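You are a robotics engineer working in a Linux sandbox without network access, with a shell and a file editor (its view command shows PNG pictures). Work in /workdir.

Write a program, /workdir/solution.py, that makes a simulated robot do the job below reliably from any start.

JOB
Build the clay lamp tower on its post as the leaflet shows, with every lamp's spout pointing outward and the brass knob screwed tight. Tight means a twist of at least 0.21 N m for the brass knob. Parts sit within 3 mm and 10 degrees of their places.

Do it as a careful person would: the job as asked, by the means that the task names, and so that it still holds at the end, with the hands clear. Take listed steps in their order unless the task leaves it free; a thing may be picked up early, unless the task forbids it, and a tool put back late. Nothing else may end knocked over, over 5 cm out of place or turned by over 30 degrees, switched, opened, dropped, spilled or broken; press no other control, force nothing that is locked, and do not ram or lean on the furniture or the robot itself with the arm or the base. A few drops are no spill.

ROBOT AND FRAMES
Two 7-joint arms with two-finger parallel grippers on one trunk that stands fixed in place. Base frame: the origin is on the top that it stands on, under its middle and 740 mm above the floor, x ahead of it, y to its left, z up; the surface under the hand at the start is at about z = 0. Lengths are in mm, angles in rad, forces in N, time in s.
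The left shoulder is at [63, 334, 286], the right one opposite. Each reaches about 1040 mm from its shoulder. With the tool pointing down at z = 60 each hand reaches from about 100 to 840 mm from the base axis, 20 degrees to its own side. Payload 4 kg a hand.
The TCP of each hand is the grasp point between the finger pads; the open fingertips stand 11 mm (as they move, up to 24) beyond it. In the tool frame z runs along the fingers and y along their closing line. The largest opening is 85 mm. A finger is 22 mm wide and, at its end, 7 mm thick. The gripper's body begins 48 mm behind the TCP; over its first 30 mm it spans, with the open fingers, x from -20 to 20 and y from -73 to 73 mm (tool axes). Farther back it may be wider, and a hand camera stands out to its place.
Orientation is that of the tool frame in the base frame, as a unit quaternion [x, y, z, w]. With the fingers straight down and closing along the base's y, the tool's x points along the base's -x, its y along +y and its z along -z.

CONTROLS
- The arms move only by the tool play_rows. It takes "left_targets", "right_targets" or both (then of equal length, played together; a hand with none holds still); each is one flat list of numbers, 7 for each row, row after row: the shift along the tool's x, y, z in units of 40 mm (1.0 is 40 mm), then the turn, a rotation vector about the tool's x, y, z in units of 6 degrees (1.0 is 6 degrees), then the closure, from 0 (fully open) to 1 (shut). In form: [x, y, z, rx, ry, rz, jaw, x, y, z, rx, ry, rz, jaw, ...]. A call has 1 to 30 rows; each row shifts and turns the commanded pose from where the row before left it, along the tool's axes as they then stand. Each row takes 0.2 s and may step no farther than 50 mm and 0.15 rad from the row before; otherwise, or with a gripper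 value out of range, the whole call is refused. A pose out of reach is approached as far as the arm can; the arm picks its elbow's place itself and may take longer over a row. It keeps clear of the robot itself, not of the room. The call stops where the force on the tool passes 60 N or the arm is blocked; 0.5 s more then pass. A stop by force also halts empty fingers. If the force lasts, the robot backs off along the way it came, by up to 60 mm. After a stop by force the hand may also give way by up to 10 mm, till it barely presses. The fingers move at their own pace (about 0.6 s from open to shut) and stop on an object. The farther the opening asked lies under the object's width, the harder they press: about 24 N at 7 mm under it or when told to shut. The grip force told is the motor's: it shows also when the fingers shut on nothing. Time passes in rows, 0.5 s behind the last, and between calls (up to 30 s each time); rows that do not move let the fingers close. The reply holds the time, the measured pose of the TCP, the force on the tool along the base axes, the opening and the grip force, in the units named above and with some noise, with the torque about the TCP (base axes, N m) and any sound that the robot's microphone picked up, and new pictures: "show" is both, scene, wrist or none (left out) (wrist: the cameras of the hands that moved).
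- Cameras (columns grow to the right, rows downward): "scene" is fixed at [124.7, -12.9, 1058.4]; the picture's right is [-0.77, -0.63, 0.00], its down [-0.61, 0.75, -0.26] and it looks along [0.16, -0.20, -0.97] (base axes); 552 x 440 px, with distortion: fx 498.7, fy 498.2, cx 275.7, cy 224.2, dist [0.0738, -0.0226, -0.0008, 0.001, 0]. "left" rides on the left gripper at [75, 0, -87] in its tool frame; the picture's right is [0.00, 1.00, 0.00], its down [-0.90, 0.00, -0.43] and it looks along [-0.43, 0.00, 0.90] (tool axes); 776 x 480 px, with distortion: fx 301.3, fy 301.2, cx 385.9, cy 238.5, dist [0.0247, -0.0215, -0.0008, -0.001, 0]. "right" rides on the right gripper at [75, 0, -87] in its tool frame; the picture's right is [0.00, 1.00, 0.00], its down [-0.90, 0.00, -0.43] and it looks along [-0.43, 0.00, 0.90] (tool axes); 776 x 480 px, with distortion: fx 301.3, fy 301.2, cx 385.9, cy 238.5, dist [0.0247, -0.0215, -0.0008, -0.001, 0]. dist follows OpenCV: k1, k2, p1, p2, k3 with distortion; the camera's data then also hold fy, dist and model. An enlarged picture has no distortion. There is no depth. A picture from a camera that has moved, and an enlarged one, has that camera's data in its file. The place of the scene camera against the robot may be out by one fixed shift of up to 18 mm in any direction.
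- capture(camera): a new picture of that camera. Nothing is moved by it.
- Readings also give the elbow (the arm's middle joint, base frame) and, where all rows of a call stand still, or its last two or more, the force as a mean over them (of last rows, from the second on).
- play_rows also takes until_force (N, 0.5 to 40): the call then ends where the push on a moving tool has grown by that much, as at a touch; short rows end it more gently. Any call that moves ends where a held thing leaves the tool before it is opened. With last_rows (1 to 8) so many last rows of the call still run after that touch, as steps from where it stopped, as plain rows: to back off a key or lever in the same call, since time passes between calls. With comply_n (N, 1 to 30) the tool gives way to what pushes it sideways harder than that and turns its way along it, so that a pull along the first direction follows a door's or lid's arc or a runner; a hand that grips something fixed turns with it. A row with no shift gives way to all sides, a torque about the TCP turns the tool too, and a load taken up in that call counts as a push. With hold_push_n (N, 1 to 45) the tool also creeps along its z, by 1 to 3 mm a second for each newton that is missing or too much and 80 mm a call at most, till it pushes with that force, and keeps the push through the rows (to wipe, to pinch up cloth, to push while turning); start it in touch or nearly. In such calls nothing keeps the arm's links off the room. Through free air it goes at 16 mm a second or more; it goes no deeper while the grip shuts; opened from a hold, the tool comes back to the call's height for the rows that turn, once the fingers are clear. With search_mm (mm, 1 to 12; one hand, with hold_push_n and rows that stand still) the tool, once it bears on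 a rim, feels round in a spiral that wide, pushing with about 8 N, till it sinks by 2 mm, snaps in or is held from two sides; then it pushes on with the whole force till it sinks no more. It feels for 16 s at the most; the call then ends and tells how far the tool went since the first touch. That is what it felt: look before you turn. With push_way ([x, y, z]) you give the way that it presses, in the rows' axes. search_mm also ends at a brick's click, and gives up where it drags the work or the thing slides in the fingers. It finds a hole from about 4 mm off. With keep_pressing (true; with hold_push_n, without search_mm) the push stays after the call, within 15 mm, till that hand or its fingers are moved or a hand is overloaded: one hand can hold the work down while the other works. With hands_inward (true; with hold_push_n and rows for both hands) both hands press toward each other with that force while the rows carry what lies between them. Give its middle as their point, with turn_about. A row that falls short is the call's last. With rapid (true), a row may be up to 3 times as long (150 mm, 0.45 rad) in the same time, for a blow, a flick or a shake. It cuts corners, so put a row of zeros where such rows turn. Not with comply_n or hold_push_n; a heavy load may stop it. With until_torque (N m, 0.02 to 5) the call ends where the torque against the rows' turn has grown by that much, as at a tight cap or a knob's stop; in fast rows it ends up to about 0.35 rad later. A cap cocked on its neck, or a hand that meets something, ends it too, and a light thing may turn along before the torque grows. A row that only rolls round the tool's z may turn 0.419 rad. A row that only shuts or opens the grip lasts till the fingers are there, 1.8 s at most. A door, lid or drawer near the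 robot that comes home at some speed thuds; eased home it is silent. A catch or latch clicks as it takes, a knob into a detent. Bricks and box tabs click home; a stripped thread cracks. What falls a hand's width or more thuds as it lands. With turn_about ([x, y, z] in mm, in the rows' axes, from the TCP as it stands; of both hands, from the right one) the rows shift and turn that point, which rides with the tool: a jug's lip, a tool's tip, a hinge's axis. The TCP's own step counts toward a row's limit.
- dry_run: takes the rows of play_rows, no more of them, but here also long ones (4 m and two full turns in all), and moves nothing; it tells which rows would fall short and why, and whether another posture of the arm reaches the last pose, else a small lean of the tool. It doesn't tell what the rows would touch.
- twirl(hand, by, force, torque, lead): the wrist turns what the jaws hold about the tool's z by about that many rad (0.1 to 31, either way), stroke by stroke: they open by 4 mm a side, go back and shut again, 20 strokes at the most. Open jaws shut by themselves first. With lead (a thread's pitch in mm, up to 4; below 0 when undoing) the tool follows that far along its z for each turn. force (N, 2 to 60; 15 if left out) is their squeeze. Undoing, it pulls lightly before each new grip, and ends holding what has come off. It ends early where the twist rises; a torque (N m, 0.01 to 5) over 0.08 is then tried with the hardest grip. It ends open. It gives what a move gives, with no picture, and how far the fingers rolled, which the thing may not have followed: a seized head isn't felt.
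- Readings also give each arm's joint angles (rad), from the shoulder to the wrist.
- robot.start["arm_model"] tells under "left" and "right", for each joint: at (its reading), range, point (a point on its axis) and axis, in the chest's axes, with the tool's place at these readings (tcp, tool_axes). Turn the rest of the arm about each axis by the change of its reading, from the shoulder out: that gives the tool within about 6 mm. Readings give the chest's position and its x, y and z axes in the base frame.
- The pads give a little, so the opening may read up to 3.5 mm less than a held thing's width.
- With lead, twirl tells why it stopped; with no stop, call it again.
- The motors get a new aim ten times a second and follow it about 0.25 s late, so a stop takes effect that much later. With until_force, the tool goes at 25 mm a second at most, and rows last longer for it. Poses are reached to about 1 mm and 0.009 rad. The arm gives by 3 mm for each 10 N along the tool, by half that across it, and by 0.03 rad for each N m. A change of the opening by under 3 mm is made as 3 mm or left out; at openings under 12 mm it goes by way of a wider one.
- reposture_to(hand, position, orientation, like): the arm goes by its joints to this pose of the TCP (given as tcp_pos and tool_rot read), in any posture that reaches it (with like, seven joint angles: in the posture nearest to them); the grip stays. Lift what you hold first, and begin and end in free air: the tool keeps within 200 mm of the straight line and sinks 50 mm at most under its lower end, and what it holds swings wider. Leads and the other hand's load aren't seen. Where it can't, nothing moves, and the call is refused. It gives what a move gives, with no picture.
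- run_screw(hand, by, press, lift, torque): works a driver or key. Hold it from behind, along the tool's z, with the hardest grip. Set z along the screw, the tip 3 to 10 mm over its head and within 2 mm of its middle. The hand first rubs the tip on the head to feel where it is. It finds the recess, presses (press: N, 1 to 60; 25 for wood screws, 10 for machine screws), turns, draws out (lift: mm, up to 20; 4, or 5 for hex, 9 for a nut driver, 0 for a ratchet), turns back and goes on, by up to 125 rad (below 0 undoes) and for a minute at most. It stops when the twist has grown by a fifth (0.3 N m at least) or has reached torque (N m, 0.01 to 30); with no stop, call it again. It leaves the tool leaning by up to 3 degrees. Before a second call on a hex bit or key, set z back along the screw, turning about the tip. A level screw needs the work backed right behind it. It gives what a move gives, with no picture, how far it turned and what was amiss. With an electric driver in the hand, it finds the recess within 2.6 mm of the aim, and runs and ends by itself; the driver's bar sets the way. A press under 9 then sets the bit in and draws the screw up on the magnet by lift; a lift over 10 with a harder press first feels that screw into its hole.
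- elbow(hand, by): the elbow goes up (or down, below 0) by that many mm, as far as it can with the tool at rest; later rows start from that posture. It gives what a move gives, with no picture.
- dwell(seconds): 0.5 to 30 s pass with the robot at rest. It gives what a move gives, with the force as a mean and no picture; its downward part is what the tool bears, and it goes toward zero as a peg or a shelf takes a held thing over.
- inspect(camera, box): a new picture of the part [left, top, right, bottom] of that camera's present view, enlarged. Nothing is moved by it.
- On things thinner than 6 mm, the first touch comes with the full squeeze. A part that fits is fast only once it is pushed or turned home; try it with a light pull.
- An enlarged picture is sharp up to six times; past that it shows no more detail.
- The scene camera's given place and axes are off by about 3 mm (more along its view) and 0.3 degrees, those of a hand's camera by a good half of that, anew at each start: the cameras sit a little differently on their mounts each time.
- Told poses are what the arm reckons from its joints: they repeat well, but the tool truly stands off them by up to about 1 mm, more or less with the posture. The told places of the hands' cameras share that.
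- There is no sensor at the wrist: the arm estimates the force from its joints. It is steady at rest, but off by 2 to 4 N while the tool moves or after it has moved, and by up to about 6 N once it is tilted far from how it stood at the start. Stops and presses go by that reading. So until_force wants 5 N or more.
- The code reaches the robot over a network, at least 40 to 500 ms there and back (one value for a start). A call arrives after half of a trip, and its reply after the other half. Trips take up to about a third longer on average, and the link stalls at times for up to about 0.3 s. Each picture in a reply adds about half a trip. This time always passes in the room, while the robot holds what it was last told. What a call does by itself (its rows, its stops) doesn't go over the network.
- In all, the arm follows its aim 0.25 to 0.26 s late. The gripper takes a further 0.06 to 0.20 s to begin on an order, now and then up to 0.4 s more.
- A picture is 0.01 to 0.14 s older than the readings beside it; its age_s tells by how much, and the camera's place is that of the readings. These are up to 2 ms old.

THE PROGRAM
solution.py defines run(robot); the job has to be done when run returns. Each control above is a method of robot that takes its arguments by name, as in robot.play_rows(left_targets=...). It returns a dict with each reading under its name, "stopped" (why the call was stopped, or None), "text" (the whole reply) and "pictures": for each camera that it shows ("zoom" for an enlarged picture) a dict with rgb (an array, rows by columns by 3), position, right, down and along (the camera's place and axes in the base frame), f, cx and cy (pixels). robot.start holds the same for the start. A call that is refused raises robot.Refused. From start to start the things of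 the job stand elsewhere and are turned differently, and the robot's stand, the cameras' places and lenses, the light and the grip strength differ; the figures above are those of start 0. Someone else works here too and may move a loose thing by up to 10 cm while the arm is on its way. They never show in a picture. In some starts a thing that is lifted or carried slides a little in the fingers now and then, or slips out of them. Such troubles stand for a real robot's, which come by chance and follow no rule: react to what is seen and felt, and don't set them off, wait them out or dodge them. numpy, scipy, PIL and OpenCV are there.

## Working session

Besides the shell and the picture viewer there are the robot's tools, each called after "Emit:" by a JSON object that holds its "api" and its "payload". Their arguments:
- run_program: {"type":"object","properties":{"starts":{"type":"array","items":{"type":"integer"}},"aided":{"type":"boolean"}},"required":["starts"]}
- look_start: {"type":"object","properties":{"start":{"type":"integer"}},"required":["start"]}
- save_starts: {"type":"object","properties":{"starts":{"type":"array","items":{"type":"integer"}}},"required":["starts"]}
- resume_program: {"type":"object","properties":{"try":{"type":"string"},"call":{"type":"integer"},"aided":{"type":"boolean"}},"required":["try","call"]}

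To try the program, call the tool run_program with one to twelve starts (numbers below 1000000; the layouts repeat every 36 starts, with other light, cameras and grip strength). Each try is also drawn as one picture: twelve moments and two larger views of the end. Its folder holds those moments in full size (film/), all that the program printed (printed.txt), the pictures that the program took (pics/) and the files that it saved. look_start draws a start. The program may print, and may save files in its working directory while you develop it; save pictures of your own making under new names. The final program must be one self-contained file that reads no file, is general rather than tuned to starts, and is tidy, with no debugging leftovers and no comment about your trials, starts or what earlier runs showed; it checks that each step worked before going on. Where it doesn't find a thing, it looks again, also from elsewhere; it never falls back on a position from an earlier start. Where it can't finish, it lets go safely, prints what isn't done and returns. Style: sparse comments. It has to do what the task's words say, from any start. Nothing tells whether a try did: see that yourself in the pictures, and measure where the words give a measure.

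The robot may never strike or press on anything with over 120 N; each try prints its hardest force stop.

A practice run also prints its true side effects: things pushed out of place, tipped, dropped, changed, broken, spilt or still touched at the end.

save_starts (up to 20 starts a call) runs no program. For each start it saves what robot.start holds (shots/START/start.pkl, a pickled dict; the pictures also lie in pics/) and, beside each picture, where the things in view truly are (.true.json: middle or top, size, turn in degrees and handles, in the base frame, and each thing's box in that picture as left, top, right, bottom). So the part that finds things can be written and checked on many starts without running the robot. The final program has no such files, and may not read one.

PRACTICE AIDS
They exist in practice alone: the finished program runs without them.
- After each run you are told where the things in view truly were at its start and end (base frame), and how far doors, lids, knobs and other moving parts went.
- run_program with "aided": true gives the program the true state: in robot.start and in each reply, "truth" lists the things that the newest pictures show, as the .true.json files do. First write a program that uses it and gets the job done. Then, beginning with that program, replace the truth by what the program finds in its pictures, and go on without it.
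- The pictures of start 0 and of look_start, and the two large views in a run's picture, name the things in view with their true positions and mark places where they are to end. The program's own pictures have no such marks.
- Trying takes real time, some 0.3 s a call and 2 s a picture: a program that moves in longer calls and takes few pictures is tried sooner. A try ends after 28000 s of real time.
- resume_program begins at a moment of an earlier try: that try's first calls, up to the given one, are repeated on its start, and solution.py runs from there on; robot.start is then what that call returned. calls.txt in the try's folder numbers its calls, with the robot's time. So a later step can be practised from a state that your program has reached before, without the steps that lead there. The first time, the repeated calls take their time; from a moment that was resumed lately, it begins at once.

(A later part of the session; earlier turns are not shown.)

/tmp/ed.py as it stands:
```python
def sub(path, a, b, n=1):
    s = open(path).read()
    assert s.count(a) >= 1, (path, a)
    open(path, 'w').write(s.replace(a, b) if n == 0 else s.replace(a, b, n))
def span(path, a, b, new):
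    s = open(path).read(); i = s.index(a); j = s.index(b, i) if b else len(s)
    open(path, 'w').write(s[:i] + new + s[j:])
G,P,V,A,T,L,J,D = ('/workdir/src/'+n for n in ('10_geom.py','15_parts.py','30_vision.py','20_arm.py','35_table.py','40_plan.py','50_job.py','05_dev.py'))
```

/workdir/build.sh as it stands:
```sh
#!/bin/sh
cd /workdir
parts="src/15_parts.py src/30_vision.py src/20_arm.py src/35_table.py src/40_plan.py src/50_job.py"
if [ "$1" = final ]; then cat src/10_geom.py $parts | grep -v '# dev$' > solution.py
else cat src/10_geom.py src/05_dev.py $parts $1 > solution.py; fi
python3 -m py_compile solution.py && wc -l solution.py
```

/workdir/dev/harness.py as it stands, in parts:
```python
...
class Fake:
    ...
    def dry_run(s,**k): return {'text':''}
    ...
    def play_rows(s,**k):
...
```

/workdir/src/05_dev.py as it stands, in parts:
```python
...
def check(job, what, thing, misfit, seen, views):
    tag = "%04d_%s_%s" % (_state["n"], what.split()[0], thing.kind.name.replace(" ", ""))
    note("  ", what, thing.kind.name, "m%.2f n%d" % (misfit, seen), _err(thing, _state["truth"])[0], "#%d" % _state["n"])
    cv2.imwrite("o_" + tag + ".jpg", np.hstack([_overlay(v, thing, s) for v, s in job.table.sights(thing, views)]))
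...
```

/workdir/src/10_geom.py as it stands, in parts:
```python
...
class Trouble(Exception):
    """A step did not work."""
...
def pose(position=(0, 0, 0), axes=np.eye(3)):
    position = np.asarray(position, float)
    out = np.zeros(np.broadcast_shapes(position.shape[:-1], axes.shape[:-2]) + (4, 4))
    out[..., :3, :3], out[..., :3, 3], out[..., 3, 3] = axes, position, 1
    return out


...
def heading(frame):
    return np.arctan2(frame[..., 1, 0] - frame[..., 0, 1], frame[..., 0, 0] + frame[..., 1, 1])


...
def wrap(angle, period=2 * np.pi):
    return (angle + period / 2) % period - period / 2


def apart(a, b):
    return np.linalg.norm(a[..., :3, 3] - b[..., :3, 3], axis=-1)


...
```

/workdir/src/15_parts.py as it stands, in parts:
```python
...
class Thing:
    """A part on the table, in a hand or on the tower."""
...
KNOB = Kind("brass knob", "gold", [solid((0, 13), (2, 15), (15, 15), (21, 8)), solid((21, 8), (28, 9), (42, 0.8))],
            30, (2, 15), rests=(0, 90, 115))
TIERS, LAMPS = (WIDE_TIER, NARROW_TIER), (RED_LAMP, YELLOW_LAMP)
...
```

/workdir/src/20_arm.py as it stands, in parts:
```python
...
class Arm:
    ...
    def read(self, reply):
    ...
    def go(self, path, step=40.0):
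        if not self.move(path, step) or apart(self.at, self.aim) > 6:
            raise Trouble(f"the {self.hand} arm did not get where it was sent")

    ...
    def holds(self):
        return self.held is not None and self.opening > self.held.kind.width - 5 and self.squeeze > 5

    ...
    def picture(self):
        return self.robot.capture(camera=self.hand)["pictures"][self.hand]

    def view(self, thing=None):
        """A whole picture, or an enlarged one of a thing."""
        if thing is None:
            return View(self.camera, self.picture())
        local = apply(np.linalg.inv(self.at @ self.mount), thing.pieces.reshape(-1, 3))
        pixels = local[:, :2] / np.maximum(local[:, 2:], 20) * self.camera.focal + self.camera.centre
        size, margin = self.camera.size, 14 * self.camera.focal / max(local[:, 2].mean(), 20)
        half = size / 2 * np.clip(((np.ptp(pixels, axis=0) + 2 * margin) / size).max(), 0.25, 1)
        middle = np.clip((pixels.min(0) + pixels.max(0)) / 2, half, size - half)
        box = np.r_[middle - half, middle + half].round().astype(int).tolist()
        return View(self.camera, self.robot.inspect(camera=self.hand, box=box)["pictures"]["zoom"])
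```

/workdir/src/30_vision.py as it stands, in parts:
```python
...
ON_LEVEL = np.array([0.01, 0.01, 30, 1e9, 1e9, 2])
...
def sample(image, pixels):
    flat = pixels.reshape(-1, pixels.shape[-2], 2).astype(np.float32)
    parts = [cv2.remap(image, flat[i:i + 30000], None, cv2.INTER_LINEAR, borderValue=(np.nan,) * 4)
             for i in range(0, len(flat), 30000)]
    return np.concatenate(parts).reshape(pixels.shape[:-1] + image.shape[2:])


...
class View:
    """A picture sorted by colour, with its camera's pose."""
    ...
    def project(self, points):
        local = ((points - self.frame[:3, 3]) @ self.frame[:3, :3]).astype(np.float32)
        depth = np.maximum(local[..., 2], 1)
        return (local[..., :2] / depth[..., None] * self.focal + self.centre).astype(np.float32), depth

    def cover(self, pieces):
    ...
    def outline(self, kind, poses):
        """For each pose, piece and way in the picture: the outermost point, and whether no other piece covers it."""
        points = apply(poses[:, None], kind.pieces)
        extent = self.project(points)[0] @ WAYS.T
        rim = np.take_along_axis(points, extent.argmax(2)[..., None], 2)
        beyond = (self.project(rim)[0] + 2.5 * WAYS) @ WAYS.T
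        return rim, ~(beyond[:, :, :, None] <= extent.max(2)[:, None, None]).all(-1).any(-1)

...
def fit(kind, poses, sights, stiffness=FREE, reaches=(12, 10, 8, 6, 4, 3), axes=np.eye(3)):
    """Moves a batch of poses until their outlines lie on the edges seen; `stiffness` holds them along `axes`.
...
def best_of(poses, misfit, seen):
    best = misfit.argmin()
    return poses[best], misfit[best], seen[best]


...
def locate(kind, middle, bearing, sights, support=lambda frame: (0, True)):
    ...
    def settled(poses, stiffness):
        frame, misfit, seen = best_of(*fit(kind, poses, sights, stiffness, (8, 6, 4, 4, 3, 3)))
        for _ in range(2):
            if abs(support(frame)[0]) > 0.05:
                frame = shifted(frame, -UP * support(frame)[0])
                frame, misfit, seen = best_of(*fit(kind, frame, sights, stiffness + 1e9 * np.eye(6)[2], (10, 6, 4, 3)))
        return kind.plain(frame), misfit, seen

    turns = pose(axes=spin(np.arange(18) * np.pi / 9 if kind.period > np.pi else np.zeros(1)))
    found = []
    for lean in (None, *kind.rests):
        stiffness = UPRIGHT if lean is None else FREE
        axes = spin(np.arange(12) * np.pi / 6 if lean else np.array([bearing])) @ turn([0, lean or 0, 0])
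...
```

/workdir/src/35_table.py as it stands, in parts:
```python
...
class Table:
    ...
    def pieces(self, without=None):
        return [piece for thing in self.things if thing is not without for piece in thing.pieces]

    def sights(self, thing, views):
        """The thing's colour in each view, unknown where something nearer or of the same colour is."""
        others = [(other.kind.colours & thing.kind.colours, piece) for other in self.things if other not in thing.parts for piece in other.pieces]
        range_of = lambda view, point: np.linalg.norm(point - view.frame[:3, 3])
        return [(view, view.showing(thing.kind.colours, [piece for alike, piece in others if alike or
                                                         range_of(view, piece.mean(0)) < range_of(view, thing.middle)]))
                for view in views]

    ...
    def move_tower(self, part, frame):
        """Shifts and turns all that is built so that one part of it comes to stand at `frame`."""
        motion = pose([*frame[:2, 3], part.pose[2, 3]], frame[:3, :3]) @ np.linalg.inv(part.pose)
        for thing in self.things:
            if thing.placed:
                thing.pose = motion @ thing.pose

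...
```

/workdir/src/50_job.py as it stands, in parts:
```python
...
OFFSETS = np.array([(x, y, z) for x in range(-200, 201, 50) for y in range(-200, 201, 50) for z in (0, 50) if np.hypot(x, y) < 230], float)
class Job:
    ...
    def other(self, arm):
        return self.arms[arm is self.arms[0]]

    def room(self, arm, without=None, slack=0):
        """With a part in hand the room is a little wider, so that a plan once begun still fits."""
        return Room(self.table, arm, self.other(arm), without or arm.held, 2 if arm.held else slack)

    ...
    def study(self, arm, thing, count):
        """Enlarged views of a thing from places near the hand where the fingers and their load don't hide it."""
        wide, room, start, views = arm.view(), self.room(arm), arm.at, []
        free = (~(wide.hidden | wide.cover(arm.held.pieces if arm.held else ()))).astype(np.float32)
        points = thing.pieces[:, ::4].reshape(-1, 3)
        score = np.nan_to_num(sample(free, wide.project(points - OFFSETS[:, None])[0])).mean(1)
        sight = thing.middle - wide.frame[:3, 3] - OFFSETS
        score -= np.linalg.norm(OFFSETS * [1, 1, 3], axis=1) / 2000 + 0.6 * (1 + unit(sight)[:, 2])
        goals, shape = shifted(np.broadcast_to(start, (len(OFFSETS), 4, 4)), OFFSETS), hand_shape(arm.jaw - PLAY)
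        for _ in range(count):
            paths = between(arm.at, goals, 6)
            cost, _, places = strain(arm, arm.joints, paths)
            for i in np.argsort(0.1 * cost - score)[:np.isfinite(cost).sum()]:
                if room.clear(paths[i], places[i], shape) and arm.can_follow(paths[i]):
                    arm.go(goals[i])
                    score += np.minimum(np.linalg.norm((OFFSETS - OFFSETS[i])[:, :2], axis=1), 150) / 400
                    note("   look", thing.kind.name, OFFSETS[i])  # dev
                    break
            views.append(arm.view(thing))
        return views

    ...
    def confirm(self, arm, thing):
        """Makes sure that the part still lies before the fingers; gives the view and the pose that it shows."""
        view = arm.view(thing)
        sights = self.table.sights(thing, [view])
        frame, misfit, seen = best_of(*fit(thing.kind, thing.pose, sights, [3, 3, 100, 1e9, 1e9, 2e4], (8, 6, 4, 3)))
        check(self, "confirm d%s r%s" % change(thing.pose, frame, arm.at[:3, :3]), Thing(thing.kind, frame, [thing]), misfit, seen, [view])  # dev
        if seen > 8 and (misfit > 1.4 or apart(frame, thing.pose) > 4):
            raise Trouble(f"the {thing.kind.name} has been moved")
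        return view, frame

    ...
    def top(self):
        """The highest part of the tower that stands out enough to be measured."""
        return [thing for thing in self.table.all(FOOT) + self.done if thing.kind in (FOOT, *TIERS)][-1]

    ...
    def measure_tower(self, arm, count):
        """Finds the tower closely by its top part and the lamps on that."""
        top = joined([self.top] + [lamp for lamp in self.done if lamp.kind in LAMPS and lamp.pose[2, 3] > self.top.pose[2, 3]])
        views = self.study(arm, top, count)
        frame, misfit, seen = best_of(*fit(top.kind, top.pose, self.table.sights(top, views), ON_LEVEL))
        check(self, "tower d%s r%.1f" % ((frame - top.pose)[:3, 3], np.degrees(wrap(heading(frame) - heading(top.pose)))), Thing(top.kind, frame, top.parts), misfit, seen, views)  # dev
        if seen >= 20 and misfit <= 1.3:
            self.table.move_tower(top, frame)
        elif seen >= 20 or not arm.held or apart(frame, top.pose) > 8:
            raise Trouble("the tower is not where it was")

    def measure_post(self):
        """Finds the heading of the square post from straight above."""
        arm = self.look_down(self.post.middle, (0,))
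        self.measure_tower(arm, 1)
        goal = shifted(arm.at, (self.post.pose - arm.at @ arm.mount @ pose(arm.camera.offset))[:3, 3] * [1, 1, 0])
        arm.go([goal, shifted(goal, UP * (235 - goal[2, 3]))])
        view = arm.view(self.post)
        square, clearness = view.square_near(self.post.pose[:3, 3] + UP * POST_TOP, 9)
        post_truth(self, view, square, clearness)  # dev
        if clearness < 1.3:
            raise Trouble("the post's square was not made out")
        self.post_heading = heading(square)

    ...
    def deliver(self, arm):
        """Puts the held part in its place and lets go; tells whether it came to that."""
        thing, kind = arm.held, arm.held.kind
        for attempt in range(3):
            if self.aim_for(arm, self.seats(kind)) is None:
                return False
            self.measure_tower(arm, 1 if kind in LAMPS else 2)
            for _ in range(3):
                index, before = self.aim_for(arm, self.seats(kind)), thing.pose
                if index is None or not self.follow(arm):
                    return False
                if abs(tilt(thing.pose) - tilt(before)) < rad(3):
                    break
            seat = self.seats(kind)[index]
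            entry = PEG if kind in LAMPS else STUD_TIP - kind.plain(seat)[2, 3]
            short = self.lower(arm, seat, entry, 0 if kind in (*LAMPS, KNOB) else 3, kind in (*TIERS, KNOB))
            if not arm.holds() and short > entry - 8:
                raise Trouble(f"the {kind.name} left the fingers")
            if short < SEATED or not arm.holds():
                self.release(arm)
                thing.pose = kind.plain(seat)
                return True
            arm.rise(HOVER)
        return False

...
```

View /workdir/my/a.png

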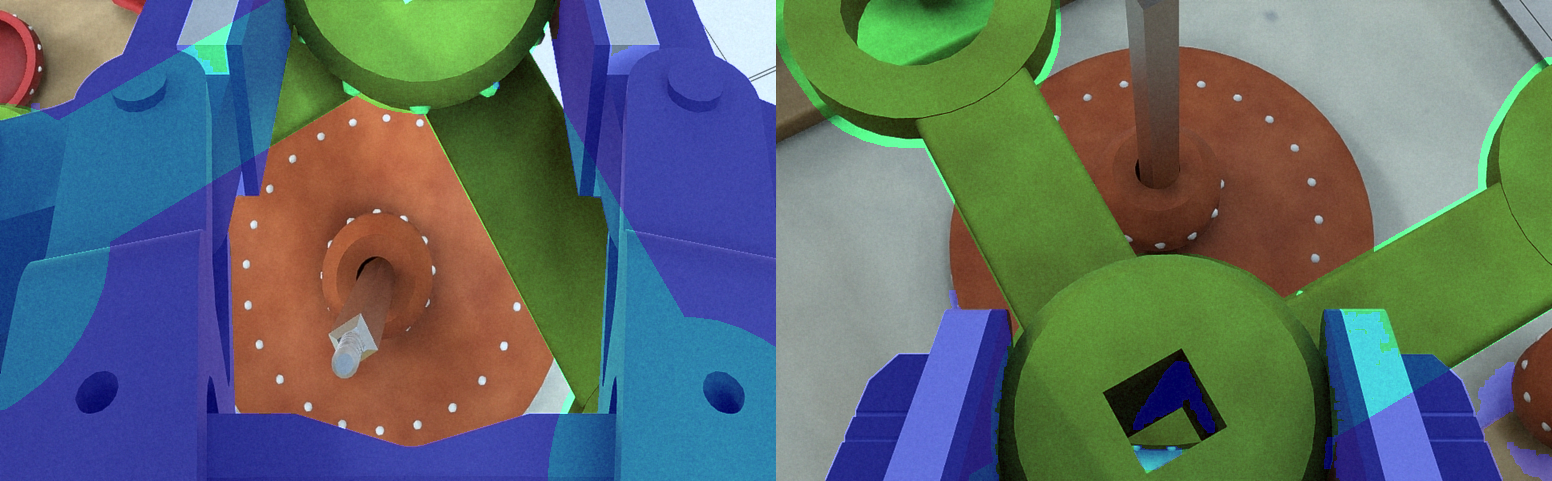

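```bash
cd /workdir; cat > /tmp/e.py <<'EOF'
exec(open('/tmp/ed.py').read())
sub(T,'''    def sights(self, thing, views):
        """The thing's colour in each view, unknown where something nearer or of the same colour is."""
        others = [(other.kind.colours & thing.kind.colours, piece) for other in self.things if other not in thing.parts for piece in other.pieces]''','''    def sights(self, thing, views, held=None):
        """The thing's colour in each view, unknown where something nearer or of the same colour is."""
        others = [(other.kind.colours & thing.kind.colours, piece) for other in self.things
                  if other not in (held, *thing.parts) for piece in other.pieces]''')
sub(J,'''        wide, room, start, views = arm.view(), self.room(arm), arm.at, []
        free = (~(wide.hidden | wide.cover(arm.held.pieces if arm.held else ()))).astype(np.float32)
        points = thing.pieces[:, ::4].reshape(-1, 3)
        score = np.nan_to_num(sample(free, wide.project(points - OFFSETS[:, None])[0])).mean(1)
''','''        wide, room, start, views = arm.view(), self.room(arm), arm.at, []
        rim, bare = wide.outline(thing.kind, thing.pose[None])
        score = np.nan_to_num(sample((~wide.hidden).astype(np.float32), wide.project(rim[bare] - OFFSETS[:, None])[0])).mean(1)
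''')
sub(A,'''        """A whole picture, or an enlarged one of a thing."""
        if thing is None:
            return View(self.camera, self.picture())
''','''        """A whole picture, or an enlarged one of a thing. What is held counts as part of the hand."""
        view = View(self.camera, self.picture() if thing is None else self.enlarged(thing))
        if self.held and self.held is not thing:
            view.hidden |= view.cover(self.held.pieces)
        return view

    def enlarged(self, thing):
''')
sub(A,'''        return View(self.camera, self.robot.inspect(camera=self.hand, box=box)["pictures"]["zoom"])''','''        return self.robot.inspect(camera=self.hand, box=box)["pictures"]["zoom"]''')
span(J,"        views = self.study(arm, top, count)\n","    def measure_post(",'''        for _ in range(2):
            views = self.study(arm, top, count)
            frame, misfit, seen = best_of(*fit(top.kind, top.pose, self.table.sights(top, views, arm.held), ON_LEVEL))
            check(self, "tower d%s r%.1f" % ((frame - top.pose)[:3, 3], np.degrees(wrap(heading(frame) - heading(top.pose)))), Thing(top.kind, frame, top.parts), misfit, seen, views)  # dev
            if seen >= 20 and misfit <= 1.3:
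                return self.table.move_tower(top, frame)
        if seen >= 20 or not arm.held or apart(frame, top.pose) > 8:
            raise Trouble("the tower is not where it was")

''')
sub(J,"(misfit > 1.4 or apart(frame, thing.pose) > 4)","(misfit > 1.9 or apart(frame, thing.pose) > 4)")
sub(J,"0 if kind in (*LAMPS, KNOB) else 3, kind in (*TIERS, KNOB))","0 if kind in (*LAMPS, KNOB) else 3, kind not in LAMPS)")
sub(A,'''            raise Trouble(f"the {self.hand} arm did not get where it was sent")''','''            lost = self.held and not self.holds()
            raise Trouble(f"the {self.held.kind.name} slipped from the fingers" if lost else f"the {self.hand} arm did not get where it was sent")''')
EOF
python3 /tmp/e.py; ./build.sh; grep -n "arm.view(" src/*.py | cut -c1-120
```

```text
1621 solution.py
src/50_job.py:104:        wide, room, start, views = arm.view(), self.room(arm), arm.at, []
src/50_job.py:119:            views.append(arm.view(thing))
src/50_job.py:140:        view = arm.view(thing)
src/50_job.py:153:        view = arm.view(thing)
src/50_job.py:189:        view = arm.view(self.post)
```

Emit:
{"api": "run_program", "payload": {"starts": [8,10,11,12,15,22,24,31], "aided": true}}

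```text
start 8: the program ran to its end; ended at 278 s after 211 calls; force stops 0; side effects: tower lamp is still touched; picture: runs/016_start8/film.png
truly, at the start (base frame, mm): lamp tower foot middle [215.0, 15.0, 97.0], turned -83.0 degrees; short bead middle [360.0, 89.0, 20.0], turned -176.0 degrees; wide tier middle [402.0, 354.0, 28.0], turned -170.0 degrees; red oil lamp middle [151.0, 163.0, 25.0], turned 169.0 degrees; red oil lamp middle [184.0, 241.0, 25.0], turned -110.0 degrees; red oil lamp middle [136.0, 325.0, 17.0], turned -161.0 degrees; red oil lamp middle [279.0, 156.0, 25.0], turned -100.0 degrees; tall bead middle [369.0, -119.0, 35.0], turned 138.0 degrees; narrow tier middle [400.0, -322.0, 28.0], turned -84.0 degrees; yellow oil lamp middle [154.0, -120.0, 25.0], turned -140.0 degrees; yellow oil lamp middle [150.0, -210.0, 25.0], turned 145.0 degrees; yellow oil lamp middle [188.0, -304.0, 25.0], turned -60.0 degrees; yellow oil lamp middle [279.0, -134.0, 25.0], turned -100.0 degrees; brass knob middle [171.0, -403.0, 15.0], turned -143.0 degrees; leaflet middle [560.0, -16.0, 133.0], turned -95.0 degrees; narrow tier board middle [288.0, -240.0, 6.0], turned -90.0 degrees
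truly, at the end (base frame, mm): lamp tower foot middle [215.0, 15.0, 97.0], turned -83.0 degrees; short bead middle [214.0, 16.0, 54.0], turned 101.0 degrees; wide tier middle [215.0, 16.0, 84.0], turned -83.0 degrees; red oil lamp middle [151.0, 163.0, 25.0], turned 169.0 degrees; red oil lamp middle [184.0, 241.0, 25.0], turned -110.0 degrees; red oil lamp middle [136.0, 325.0, 23.0], turned -161.0 degrees; red oil lamp middle [279.0, 156.0, 25.0], turned -100.0 degrees; tall bead middle [369.0, -119.0, 35.0], turned 138.0 degrees; narrow tier middle [400.0, -322.0, 28.0], turned -84.0 degrees; yellow oil lamp middle [154.0, -120.0, 25.0], turned -140.0 degrees; yellow oil lamp middle [150.0, -210.0, 25.0], turned 145.0 degrees; yellow oil lamp middle [188.0, -304.0, 25.0], turned -60.0 degrees; yellow oil lamp middle [279.0, -134.0, 25.0], turned -100.0 degrees; brass knob middle [171.0, -403.0, 15.0], turned -143.0 degrees; wide tier board middle [288.0, 260.0, 6.0], turned -90.0 degrees; cloth middle [276.0, 602.0, 26.0], its own corners [[272.0, 603.0, 1.0], [232.0, 695.0, 10.0], [225.0, 553.0, 16.0], [220.0, 499.0, 1.0]], 20% lying open
Trouble: the left arm did not get where it was sent
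Trouble: the left arm did not get where it was sent
Trouble: the left arm did not get where it was sent
Trouble: the left arm did not get where it was sent
Trouble: the left arm did not get where it was sent
Trouble: the left arm did not get where it was sent
Trouble: the left arm did not get where it was sent
Not finished, as the left arm did not get where it was sent. Still to do: red lamp, red lamp, red lamp, red lamp, tall bead, narrow tier, yellow lamp, yellow lamp, yellow lamp, yellow lamp, brass knob, tightening the knob.
The hands could not be taken aside: the left arm did not get where it was sent.

start 10: the program ran to its end; ended at 941 s after 710 calls; force stops 0; side effects: none; picture: runs/016_start10/film.png
truly, at the start (base frame, mm): lamp tower foot middle [387.0, -175.0, 97.0], turned -91.0 degrees; short bead middle [507.0, -58.0, 26.0], turned 81.0 degrees; wide tier middle [462.0, 175.0, 28.0], turned -88.0 degrees; red oil lamp middle [290.0, -40.0, 25.0], turned -70.0 degrees; red oil lamp middle [277.0, 42.0, 25.0], turned -105.0 degrees; red oil lamp middle [274.0, 120.0, 25.0], turned -55.0 degrees; red oil lamp middle [379.0, -35.0, 25.0], turned -95.0 degrees; tall bead middle [488.0, -366.0, 35.0], turned 153.0 degrees; narrow tier middle [441.0, -472.0, 28.0], turned -90.0 degrees; yellow oil lamp middle [297.0, -338.0, 25.0], turned -75.0 degrees; yellow oil lamp middle [292.0, -416.0, 25.0], turned -110.0 degrees; yellow oil lamp middle [296.0, -501.0, 25.0], turned -60.0 degrees; yellow oil lamp middle [399.0, -310.0, 25.0], turned -77.0 degrees; brass knob middle [417.0, -609.0, 21.0], turned -63.0 degrees; narrow tier board middle [396.0, -437.0, 6.0], turned -90.0 degrees; leaflet middle [674.0, -245.0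, 133.0], turned -93.0 degrees
truly, at the end (base frame, mm): lamp tower foot middle [387.0, -175.0, 97.0], turned -91.0 degrees; short bead middle [386.0, -175.0, 54.0], turned 110.0 degrees; wide tier middle [387.0, -174.0, 84.0], turned -90.0 degrees; red oil lamp middle [387.0, -255.0, 81.0], turned 1.0 degrees; red oil lamp middle [387.0, -95.0, 81.0], turned -179.0 degrees; red oil lamp middle [307.0, -175.0, 81.0], turned -90.0 degrees; red oil lamp middle [467.0, -174.0, 81.0], turned 90.0 degrees; tall bead middle [387.0, -174.0, 123.0], turned -176.0 degrees; narrow tier middle [387.0, -175.0, 162.0], turned 1.0 degrees; yellow oil lamp middle [344.0, -219.0, 159.0], turned -44.0 degrees; yellow oil lamp middle [343.0, -133.0, 159.0], turned -133.0 degrees; yellow oil lamp middle [428.0, -131.0, 159.0], turned 136.0 degrees; yellow oil lamp middle [431.0, -216.0, 159.0], turned 49.0 degrees; brass knob middle [387.0, -175.0, 199.0], turned 24.0 degrees; cloth middle [376.0, 402.0, 26.0], its own corners [[373.0, 403.0, 1.0], [333.0, 495.0, 10.0], [325.0, 352.0, 16.0], [321.0, 299.0, 1.0]], 20% lying open; narrow tier board middle [396.0, -437.0, 6.0], turned -90.0 degrees
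Trouble: the yellow lamp has been moved

start 11: the program ran to its end; ended at 1122 s after 788 calls; force stops 0; side effects: none; picture: runs/016_start11/film.png
truly, at the start (base frame, mm): lamp tower foot middle [401.0, -190.0, 97.0], turned -96.0 degrees; short bead middle [459.0, -26.0, 26.0], turned -86.0 degrees; wide tier middle [396.0, 111.0, 28.0], turned -41.0 degrees; red oil lamp middle [261.0, -34.0, 25.0], turned -71.0 degrees; red oil lamp middle [251.0, 48.0, 25.0], turned -106.0 degrees; red oil lamp middle [249.0, 127.0, 25.0], turned -56.0 degrees; red oil lamp middle [351.0, -32.0, 25.0], turned -96.0 degrees; tall bead middle [503.0, -327.0, 35.0], turned -163.0 degrees; narrow tier middle [398.0, -443.0, 28.0], turned 99.0 degrees; yellow oil lamp middle [253.0, -315.0, 25.0], turned 7.0 degrees; yellow oil lamp middle [276.0, -418.0, 25.0], turned -112.0 degrees; yellow oil lamp middle [276.0, -503.0, 25.0], turned -62.0 degrees; yellow oil lamp middle [408.0, -319.0, 25.0], turned 104.0 degrees; brass knob middle [429.0, -576.0, 27.0], turned -83.0 degrees; leaflet middle [666.0, -237.0, 133.0], turned -88.0 degrees; narrow tier board middle [379.0, -442.0, 6.0], turned -92.0 degrees
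truly, at the end (base frame, mm): lamp tower foot middle [400.0, -192.0, 97.0], turned -96.0 degrees; short bead middle [400.0, -192.0, 54.0], turned -56.0 degrees; wide tier middle [400.0, -192.0, 84.0], turned -6.0 degrees; red oil lamp middle [321.0, -184.0, 81.0], turned -96.0 degrees; red oil lamp middle [480.0, -200.0, 81.0], turned 84.0 degrees; red oil lamp middle [409.0, -113.0, 81.0], turned 173.0 degrees; red oil lamp middle [392.0, -272.0, 81.0], turned -6.0 degrees; tall bead middle [400.0, -192.0, 123.0], turned -134.0 degrees; narrow tier middle [400.0, -192.0, 162.0], turned 175.0 degrees; yellow oil lamp middle [438.0, -238.0, 159.0], turned 39.0 degrees; yellow oil lamp middle [353.0, -232.0, 159.0], turned -49.0 degrees; yellow oil lamp middle [446.0, -153.0, 159.0], turned 129.0 degrees; yellow oil lamp middle [361.0, -146.0, 159.0], turned -141.0 degrees; brass knob middle [400.0, -192.0, 199.0], turned 56.0 degrees; cloth middle [376.0, 402.0, 26.0], its own corners [[373.0, 403.0, 1.0], [333.0, 495.0, 10.0], [325.0, 352.0, 16.0], [321.0, 299.0, 1.0]], 20% lying open; narrow tier board middle [379.0, -442.0, 6.0], turned -92.0 degrees
Trouble: the red lamp has been moved

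start 12: the program ran to its end; ended at 1032 s after 735 calls; force stops 0; side effects: none; picture: runs/016_start12/film.png
truly, at the start (base frame, mm): lamp tower foot middle [394.0, -190.0, 97.0], turned -93.0 degrees; short bead middle [477.0, -57.0, 26.0], turned -90.0 degrees; wide tier middle [422.0, 83.0, 28.0], turned -45.0 degrees; red oil lamp middle [278.0, -52.0, 25.0], turned -75.0 degrees; red oil lamp middle [273.0, 30.0, 25.0], turned -110.0 degrees; red oil lamp middle [277.0, 109.0, 25.0], turned -60.0 degrees; red oil lamp middle [368.0, -56.0, 25.0], turned -100.0 degrees; tall bead middle [474.0, -376.0, 35.0], turned -32.0 degrees; narrow tier middle [424.0, -488.0, 28.0], turned 159.0 degrees; yellow oil lamp middle [274.0, -338.0, 25.0], turned -79.0 degrees; yellow oil lamp middle [263.0, -416.0, 25.0], turned -114.0 degrees; yellow oil lamp middle [261.0, -501.0, 25.0], turned -64.0 degrees; yellow oil lamp middle [394.0, -319.0, 25.0], turned -102.0 degrees; brass knob middle [236.0, -624.0, 11.0], turned 13.0 degrees; narrow tier board middle [365.0, -444.0, 6.0], turned -94.0 degrees; wide tier board middle [377.0, 49.0, 6.0], turned -90.0 degrees
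truly, at the end (base frame, mm): lamp tower foot middle [394.0, -190.0, 97.0], turned -93.0 degrees; short bead middle [394.0, -190.0, 54.0], turned -90.0 degrees; wide tier middle [394.0, -189.0, 84.0], turned -3.0 degrees; red oil lamp middle [315.0, -185.0, 81.0], turned -91.0 degrees; red oil lamp middle [397.0, -109.0, 81.0], turned 178.0 degrees; red oil lamp middle [391.0, -269.0, 81.0], turned -3.0 degrees; red oil lamp middle [474.0, -193.0, 81.0], turned 88.0 degrees; tall bead middle [394.0, -189.0, 123.0], turned -4.0 degrees; narrow tier middle [394.0, -190.0, 162.0], turned 177.0 degrees; yellow oil lamp middle [353.0, -144.0, 159.0], turned -138.0 degrees; yellow oil lamp middle [434.0, -235.0, 159.0], turned 41.0 degrees; yellow oil lamp middle [349.0, -231.0, 159.0], turned -49.0 degrees; yellow oil lamp middle [440.0, -149.0, 159.0], turned 131.0 degrees; brass knob middle [394.0, -190.0, 199.0], turned -74.0 degrees; cloth middle [376.0, 402.0, 26.0], its own corners [[373.0, 403.0, 1.0], [333.0, 495.0, 10.0], [325.0, 352.0, 16.0], [321.0, 299.0, 1.0]], 20% lying open; narrow tier board middle [365.0, -444.0, 6.0], turned -94.0 degrees

start 15: the program ran to its end; ended at 1135 s after 824 calls; force stops 0; side effects: none; picture: runs/016_start15/film.png
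truly, at the start (base frame, mm): lamp tower foot middle [247.0, 112.0, 97.0], turned -175.0 degrees; short bead middle [419.0, 160.0, 14.0], turned -31.0 degrees; wide tier middle [333.0, 395.0, 28.0], turned -45.0 degrees; red oil lamp middle [189.0, 259.0, 25.0], turned -75.0 degrees; red oil lamp middle [184.0, 341.0, 25.0], turned -110.0 degrees; red oil lamp middle [188.0, 420.0, 25.0], turned -60.0 degrees; red oil lamp middle [279.0, 256.0, 25.0], turned -100.0 degrees; tall bead middle [362.0, -7.0, 35.0], turned -85.0 degrees; narrow tier middle [385.0, -207.0, 28.0], turned -164.0 degrees; yellow oil lamp middle [170.0, -32.0, 25.0], turned -32.0 degrees; yellow oil lamp middle [184.0, -118.0, 25.0], turned -110.0 degrees; yellow oil lamp middle [153.0, -202.0, 25.0], turned -36.0 degrees; yellow oil lamp middle [282.0, -53.0, 25.0], turned 82.0 degrees; brass knob middle [154.0, -274.0, 27.0], turned -96.0 degrees; leaflet middle [576.0, 149.0, 133.0], turned -92.0 degrees; wide tier board middle [288.0, 360.0, 6.0], turned -90.0 degrees
truly, at the end (base frame, mm): lamp tower foot middle [247.0, 112.0, 97.0], turned -172.0 degrees; short bead middle [247.0, 112.0, 54.0], turned 61.0 degrees; wide tier middle [247.0, 112.0, 84.0], turned -83.0 degrees; red oil lamp middle [257.0, 32.0, 81.0], turned 8.0 degrees; red oil lamp middle [237.0, 192.0, 81.0], turned -171.0 degrees; red oil lamp middle [327.0, 121.0, 81.0], turned 96.0 degrees; red oil lamp middle [168.0, 102.0, 81.0], turned -82.0 degrees; tall bead middle [247.0, 113.0, 123.0], turned -52.0 degrees; narrow tier middle [247.0, 112.0, 162.0], turned -82.0 degrees; yellow oil lamp middle [199.0, 149.0, 159.0], turned -126.0 degrees; yellow oil lamp middle [285.0, 161.0, 159.0], turned 145.0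 degrees; yellow oil lamp middle [211.0, 63.0, 159.0], turned -37.0 degrees; yellow oil lamp middle [297.0, 76.0, 159.0], turned 53.0 degrees; brass knob middle [247.0, 112.0, 199.0], turned 29.0 degrees; cloth middle [276.0, 702.0, 26.0], its own corners [[273.0, 703.0, 1.0], [233.0, 795.0, 10.0], [225.0, 652.0, 16.0], [221.0, 599.0, 1.0]], 20% lying open; wide tier board middle [288.0, 360.0, 6.0], turned -90.0 degrees

start 22: the program ran to its end; ended at 217 s after 181 calls; force stops 0; side effects: tower tier is still touched; picture: runs/016_start22/film.png
truly, at the start (base frame, mm): lamp tower foot middle [398.0, 110.0, 97.0], turned -90.0 degrees; short bead middle [518.0, 205.0, 19.0], turned -129.0 degrees; wide tier middle [441.0, 462.0, 28.0], turned -90.0 degrees; red oil lamp middle [300.0, 252.0, 25.0], turned -169.0 degrees; red oil lamp middle [284.0, 341.0, 25.0], turned -110.0 degrees; red oil lamp middle [235.0, 473.0, 16.0], turned -172.0 degrees; red oil lamp middle [415.0, 265.0, 25.0], turned -140.0 degrees; tall bead middle [374.0, -196.0, 35.0], turned -26.0 degrees; narrow tier middle [500.0, -199.0, 28.0], turned -168.0 degrees; yellow oil lamp middle [255.0, -14.0, 25.0], turned 49.0 degrees; yellow oil lamp middle [284.0, -119.0, 25.0], turned -110.0 degrees; yellow oil lamp middle [470.0, -29.0, 25.0], turned -57.0 degrees; yellow oil lamp middle [379.0, -34.0, 25.0], turned -100.0 degrees; brass knob middle [388.0, -265.0, 27.0], turned 113.0 degrees; wide tier board middle [388.0, 360.0, 6.0], turned -90.0 degrees; narrow tier board middle [388.0, -140.0, 6.0], turned -90.0 degrees
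truly, at the end (base frame, mm): lamp tower foot middle [398.0, 110.0, 97.0], turned -90.0 degrees; short bead middle [398.0, 109.0, 54.0], turned 174.0 degrees; wide tier middle [148.0, 207.0, 297.0], turned 179.0 degrees; red oil lamp middle [300.0, 252.0, 25.0], turned -169.0 degrees; red oil lamp middle [284.0, 341.0, 25.0], turned -110.0 degrees; red oil lamp middle [235.0, 473.0, 16.0], turned -172.0 degrees; red oil lamp middle [415.0, 265.0, 25.0], turned -140.0 degrees; tall bead middle [374.0, -196.0, 35.0], turned -26.0 degrees; narrow tier middle [500.0, -199.0, 28.0], turned -168.0 degrees; yellow oil lamp middle [255.0, -14.0, 25.0], turned 49.0 degrees; yellow oil lamp middle [284.0, -119.0, 25.0], turned -110.0 degrees; yellow oil lamp middle [470.0, -29.0, 25.0], turned -57.0 degrees; yellow oil lamp middle [379.0, -34.0, 25.0], turned -100.0 degrees; brass knob middle [385.0, -267.0, 27.0], turned -145.0 degrees; narrow tier board middle [388.0, -140.0, 6.0], turned -90.0 degrees; wide tier board middle [388.0, 360.0, 6.0], turned -90.0 degrees
Trouble: there is no place to set the wide tier down
Trouble: there is no place to set the wide tier down
Trouble: there is no place to set the wide tier down
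Trouble: there is no place to set the wide tier down
Trouble: there is no place to set the wide tier down
Trouble: there is no place to set the wide tier down
Trouble: there is no place to set the wide tier down
Not finished, as there is no place to set the wide tier down. Still to do: wide tier, red lamp, red lamp, red lamp, red lamp, tall bead, narrow tier, yellow lamp, yellow lamp, yellow lamp, yellow lamp, brass knob, tightening the knob.
The hands could not be taken aside: there is no place to set the wide tier down.

start 24: the program ran to its end; ended at 1396 s after 891 calls; force stops 0; side effects: none; picture: runs/016_start24/film.png
truly, at the start (base frame, mm): lamp tower foot middle [232.0, 210.0, 97.0], turned 162.0 degrees; short bead middle [393.0, 258.0, 14.0], turned 56.0 degrees; wide tier middle [330.0, 500.0, 28.0], turned -46.0 degrees; red oil lamp middle [185.0, 365.0, 25.0], turned -76.0 degrees; red oil lamp middle [181.0, 448.0, 25.0], turned -111.0 degrees; red oil lamp middle [275.0, 361.0, 25.0], turned -101.0 degrees; tall bead middle [416.0, 34.0, 35.0], turned -85.0 degrees; narrow tier middle [303.0, -59.0, 28.0], turned -4.0 degrees; yellow oil lamp middle [246.0, 59.0, 25.0], turned 37.0 degrees; yellow oil lamp middle [181.0, -26.0, 25.0], turned -111.0 degrees; yellow oil lamp middle [183.0, -111.0, 25.0], turned -61.0 degrees; yellow oil lamp middle [455.0, -53.0, 12.0], turned 98.0 degrees; brass knob middle [170.0, -181.0, 27.0], turned -61.0 degrees; narrow tier board middle [284.0, -48.0, 6.0], turned -91.0 degrees; leaflet middle [573.0, 213.0, 133.0], turned -87.0 degrees; wide tier board middle [285.0, 465.0, 6.0], turned -91.0 degrees
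truly, at the end (base frame, mm): lamp tower foot middle [232.0, 210.0, 97.0], turned 162.0 degrees; short bead middle [231.0, 210.0, 54.0], turned -5.0 degrees; wide tier middle [231.0, 210.0, 84.0], turned -108.0 degrees; red oil lamp middle [206.0, 134.0, 81.0], turned -17.0 degrees; red oil lamp middle [256.0, 285.0, 81.0], turned 162.0 degrees; red oil lamp middle [307.0, 184.0, 81.0], turned 72.0 degrees; red oil lamp middle [155.0, 235.0, 81.0], turned -108.0 degrees; tall bead middle [231.0, 210.0, 123.0], turned -117.0 degrees; narrow tier middle [231.0, 210.0, 162.0], turned 72.0 degrees; yellow oil lamp middle [285.0, 238.0, 159.0], turned 117.0 degrees; yellow oil lamp middle [177.0, 182.0, 159.0], turned -62.0 degrees; yellow oil lamp middle [259.0, 156.0, 159.0], turned 28.0 degrees; yellow oil lamp middle [203.0, 264.0, 159.0], turned -155.0 degrees; brass knob middle [232.0, 210.0, 199.0], turned -163.0 degrees; cloth middle [276.0, 802.0, 26.0], its own corners [[273.0, 803.0, 1.0], [233.0, 895.0, 10.0], [225.0, 752.0, 16.0], [221.0, 699.0, 1.0]], 20% lying open; narrow tier board middle [284.0, -48.0, 6.0], turned -91.0 degrees
Trouble: the narrow tier is not where it was

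start 31: the program ran to its end; ended at 1278 s after 779 calls; force stops 0; side effects: none; picture: runs/016_start31/film.png
truly, at the start (base frame, mm): lamp tower foot middle [363.0, 114.0, 97.0], turned -88.0 degrees; short bead middle [488.0, 255.0, 26.0], turned -90.0 degrees; wide tier middle [433.0, 395.0, 28.0], turned -45.0 degrees; red oil lamp middle [289.0, 259.0, 25.0], turned -75.0 degrees; red oil lamp middle [237.0, 343.0, 19.0], turned 84.0 degrees; red oil lamp middle [235.0, 425.0, 14.0], turned 173.0 degrees; red oil lamp middle [379.0, 256.0, 25.0], turned -100.0 degrees; tall bead middle [503.0, -76.0, 35.0], turned 101.0 degrees; narrow tier middle [488.0, -218.0, 28.0], turned -55.0 degrees; yellow oil lamp middle [278.0, -30.0, 25.0], turned -78.0 degrees; yellow oil lamp middle [269.0, -107.0, 25.0], turned -113.0 degrees; yellow oil lamp middle [356.0, -160.0, 25.0], turned 118.0 degrees; yellow oil lamp middle [372.0, -44.0, 25.0], turned 163.0 degrees; brass knob middle [363.0, -254.0, 27.0], turned 176.0 degrees; wide tier board middle [388.0, 360.0, 6.0], turned -90.0 degrees; narrow tier board middle [372.0, -133.0, 6.0], turned -93.0 degrees
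truly, at the end (base frame, mm): lamp tower foot middle [363.0, 114.0, 97.0], turned -88.0 degrees; short bead middle [363.0, 113.0, 54.0], turned -122.0 degrees; wide tier middle [363.0, 114.0, 84.0], turned -87.0 degrees; red oil lamp middle [283.0, 109.0, 81.0], turned -87.0 degrees; red oil lamp middle [443.0, 118.0, 81.0], turned 92.0 degrees; red oil lamp middle [367.0, 34.0, 81.0], turned 4.0 degrees; red oil lamp middle [359.0, 193.0, 81.0], turned -176.0 degrees; tall bead middle [362.0, 114.0, 123.0], turned 102.0 degrees; narrow tier middle [363.0, 114.0, 162.0], turned 2.0 degrees; yellow oil lamp middle [319.0, 155.0, 159.0], turned -132.0 degrees; yellow oil lamp middle [321.0, 69.0, 159.0], turned -42.0 degrees; yellow oil lamp middle [408.0, 72.0, 159.0], turned 47.0 degrees; yellow oil lamp middle [404.0, 159.0, 159.0], turned 138.0 degrees; brass knob middle [363.0, 114.0, 199.0], turned -89.0 degrees; cloth middle [376.0, 702.0, 26.0], its own corners [[372.0, 703.0, 1.0], [332.0, 795.0, 10.0], [325.0, 653.0, 16.0], [320.0, 599.0, 1.0]], 20% lying open; narrow tier board middle [372.0, -133.0, 6.0], turned -93.0 degrees
```

```bash
cd /workdir; echo "== 8"; sed -n '/DONE wide/,$p' runs/016_start8/log.txt | cut -c1-230 | head -20; echo "== 22"; sed -n '/DONE short/,$p' runs/016_start22/log.txt | cut -c1-200 | head -28; tail -22 runs/016_start8/calls.txt | head -12
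```

```text
== 8
  231 DONE wide tier real 241 rss 491
  241    look red lamp [0. 0. 0.]
  243    look red lamp [150.   0.   0.]
  243    examine red lamp m0.27 n77 err [-1.8  0.5  0.6] tilt 55/53 dyaw 0.0 #185
  247 plan red lamp left cost 12.6 SHIFT w56 tilt 55 lean 105 az 90 z 18 | world slant 50 toward -174
  257    confirm d[-0.5 -0.5 -0.5] r[ 0.1 -0.  -0. ] red lamp m0.44 n19 err [-1.1 -0.   0.6] tilt 55/53 dyaw 0.0 #192
  261    confirm d[-0.5 -1.  -0.4] r[ 0.2 -0.  -0.1] red lamp m0.55 n17 err [-1.1 -0.5  0.6] tilt 55/53 dyaw 0.0 #195
  263    gripped 55.7 25.5 [ 0.2 -0.6  0.4] [-2.4  0.2  2. ]
  264 TROUBLE the left arm did not get where it was sent
  266 TROUBLE the left arm did not get where it was sent
  268 TROUBLE the left arm did not get where it was sent
  270 TROUBLE the left arm did not get where it was sent
  272 TROUBLE the left arm did not get where it was sent
  274 TROUBLE the left arm did not get where it was sent
  276 TROUBLE the left arm did not get where it was sent
== 22
  157 DONE short bead real 166 rss 330
  162    look foot [0. 0. 0.]
  162    tower d[-0.4  1.5  0. ] r0.3 foot m0.14 n29 err [ 1.1 -1.7 -0.9] tilt 0/0 dyaw 0.0 #128
  164    post 0.0 clear 2.12 [-0.8  0.9] ('err', array([ 0.3, -0.8]), np.float64(0.0))
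  169    look wide tier [0. 0. 0.]
  171    look wide tier [   0. -150.    0.]
  171    examine wide tier m0.49 n225 err [ 0.4 -0.8 -0. ] tilt 0/0 dyaw 0.6 #139
  171 plan wide tier left cost 2.7 direct tilt 0 lean 56 az 120 z 34 | world slant 56 toward 121
  179    confirm d[ 0.1 -0.5  0.2] r[-0.  0.  0.] wide tier m0.38 n38 err [-0.1 -0.8 -0. ] tilt 0/0 dyaw 0.6 #144
  183    confirm d[ 0.2 -0.3  0.4] r[ 0.2 -0.  -0.1] wide tier m0.50 n57 err [-0.  -0.5 -0.1] tilt 0/0 dyaw 0.8 #147
  185    gripped 36.3 25.1 [-0.2 -0.2  0.7] [-0.9  0.5 -0.9]
  194    look foot [ 100. -200.    0.]
  197    look foot [-50.  50.   0.]
  197    tower d[-2.2  0.  -0. ] r-6.5 foot m0.13 n14 err [-1.1 -1.6 -0.9] tilt 0/0 dyaw 0.0 #159
  200    look foot [-100.  100.    0.]
  202    look foot [-200.   50.   50.]
  202    tower d[-1.2  2.9  0. ] r-8.8 foot m0.41 n32 err [-0.2  1.3 -0.9] tilt 0/0 dyaw 0.0 #166
  202    no reach left 4 4 1 [ 1.9  0.1 -0.2  2.2  0.5  1.7 -2.8]
  202    no reach left 4 4 1 [ 1.9  0.1 -0.2  2.2  0.5  1.7 -2.8]
  202    follow 0.62 n869 d[-0.   0.3  0.7] r[ 0.4 -0.6  0.2] err [-0.1  0.4 -0. ] tilt 1/0 dyaw 1.1 #167
  202    no reach left 1561 120 29 [ 1.9  0.1 -0.2  2.2  0.5  1.7 -2.8]
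  202    no reach left 1561 120 29 [ 1.9  0.1 -0.2  2.2  0.5  1.7 -2.8]
  202 TROUBLE there is no place to set the wide tier down
  204    follow 0.63 n869 d[0.2 0.1 0.2] r[ 0.1 -0.  -0.1] err [-0.2  0.1  0.2] tilt 1/0 dyaw 1.0 #169
  204    no reach left 1561 120 29 [ 1.9  0.1 -0.2  2.2  0.5  1.7 -2.8]
  204    no reach left 1561 120 29 [ 1.9  0.1 -0.2  2.2  0.5  1.7 -2.8]
  204 TROUBLE there is no place to set the wide tier down
  206    follow 0.63 n869 d[-0.2 -0.1 -0. ] r[ 0.  -0.1 -0. ] err [-0.1  0.2  0.1] tilt 1/0 dyaw 1.0 #171
190 255.1 s play_rows
191 257.1 s play_rows
192 257.3 s inspect
193 258.7 s play_rows
194 261.3 s play_rows
195 261.4 s inspect
196 262.8 s play_rows
197 263.9 s play_rows
198 265.1 s dwell
199 265.9 s play_rows
200 267.1 s dwell
201 267.9 s play_rows
```

```bash
cd /workdir; python3 - <<'EOF'
import cv2,numpy as np
a=[cv2.imread(f'/workdir/runs/016_start{s}/film.png') for s in (8,22)]
cv2.imwrite('/workdir/my/a.png',np.vstack([x[400:] for x in a]))
EOF
```

```text
(no output)
```

View /workdir/my/a.png

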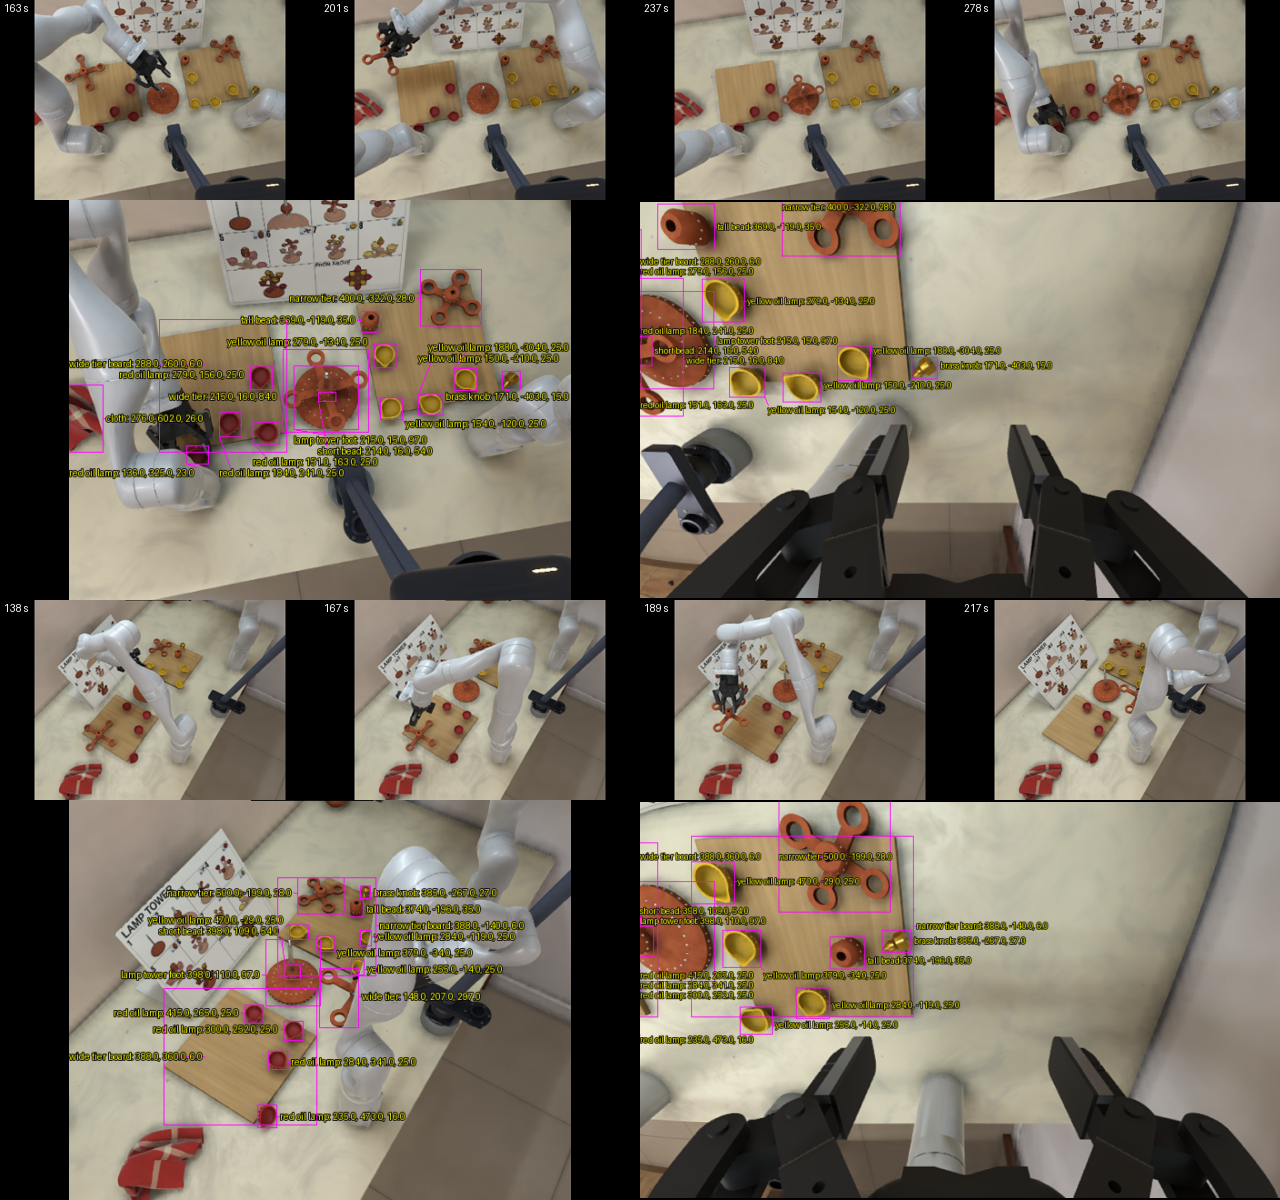

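```bash
cd /workdir; cat > /tmp/probe.py <<'EOF'

def run(robot):
    st = dict(robot.start)
    print(st["text"][-700:] if "text" in st else st.keys())
    at = pose(st["left_tcp_pos"], Rotation.from_quat(st["left_tool_rot"]).as_matrix())
    def rows(d, n=4, jaw=0.53):
        return np.tile(np.r_[np.array(d) @ at[:3, :3] / n / 40, 0, 0, 0, jaw], n).tolist()
    for d in ([0, 0, 40], [40, 0, 40], [40, 0, 0], [20, 0, 40], [100, 0, 100]):
        print(d, robot.dry_run(left_targets=rows(d))["text"][:420])
    r = robot.play_rows(left_targets=rows([0, 0, 40])); print(r["text"][:500])
    r = robot.play_rows(left_targets=rows([40, 0, 40])); print(r["text"][:500])
EOF
./build.sh /tmp/probe.py
```

```text
1632 solution.py
```

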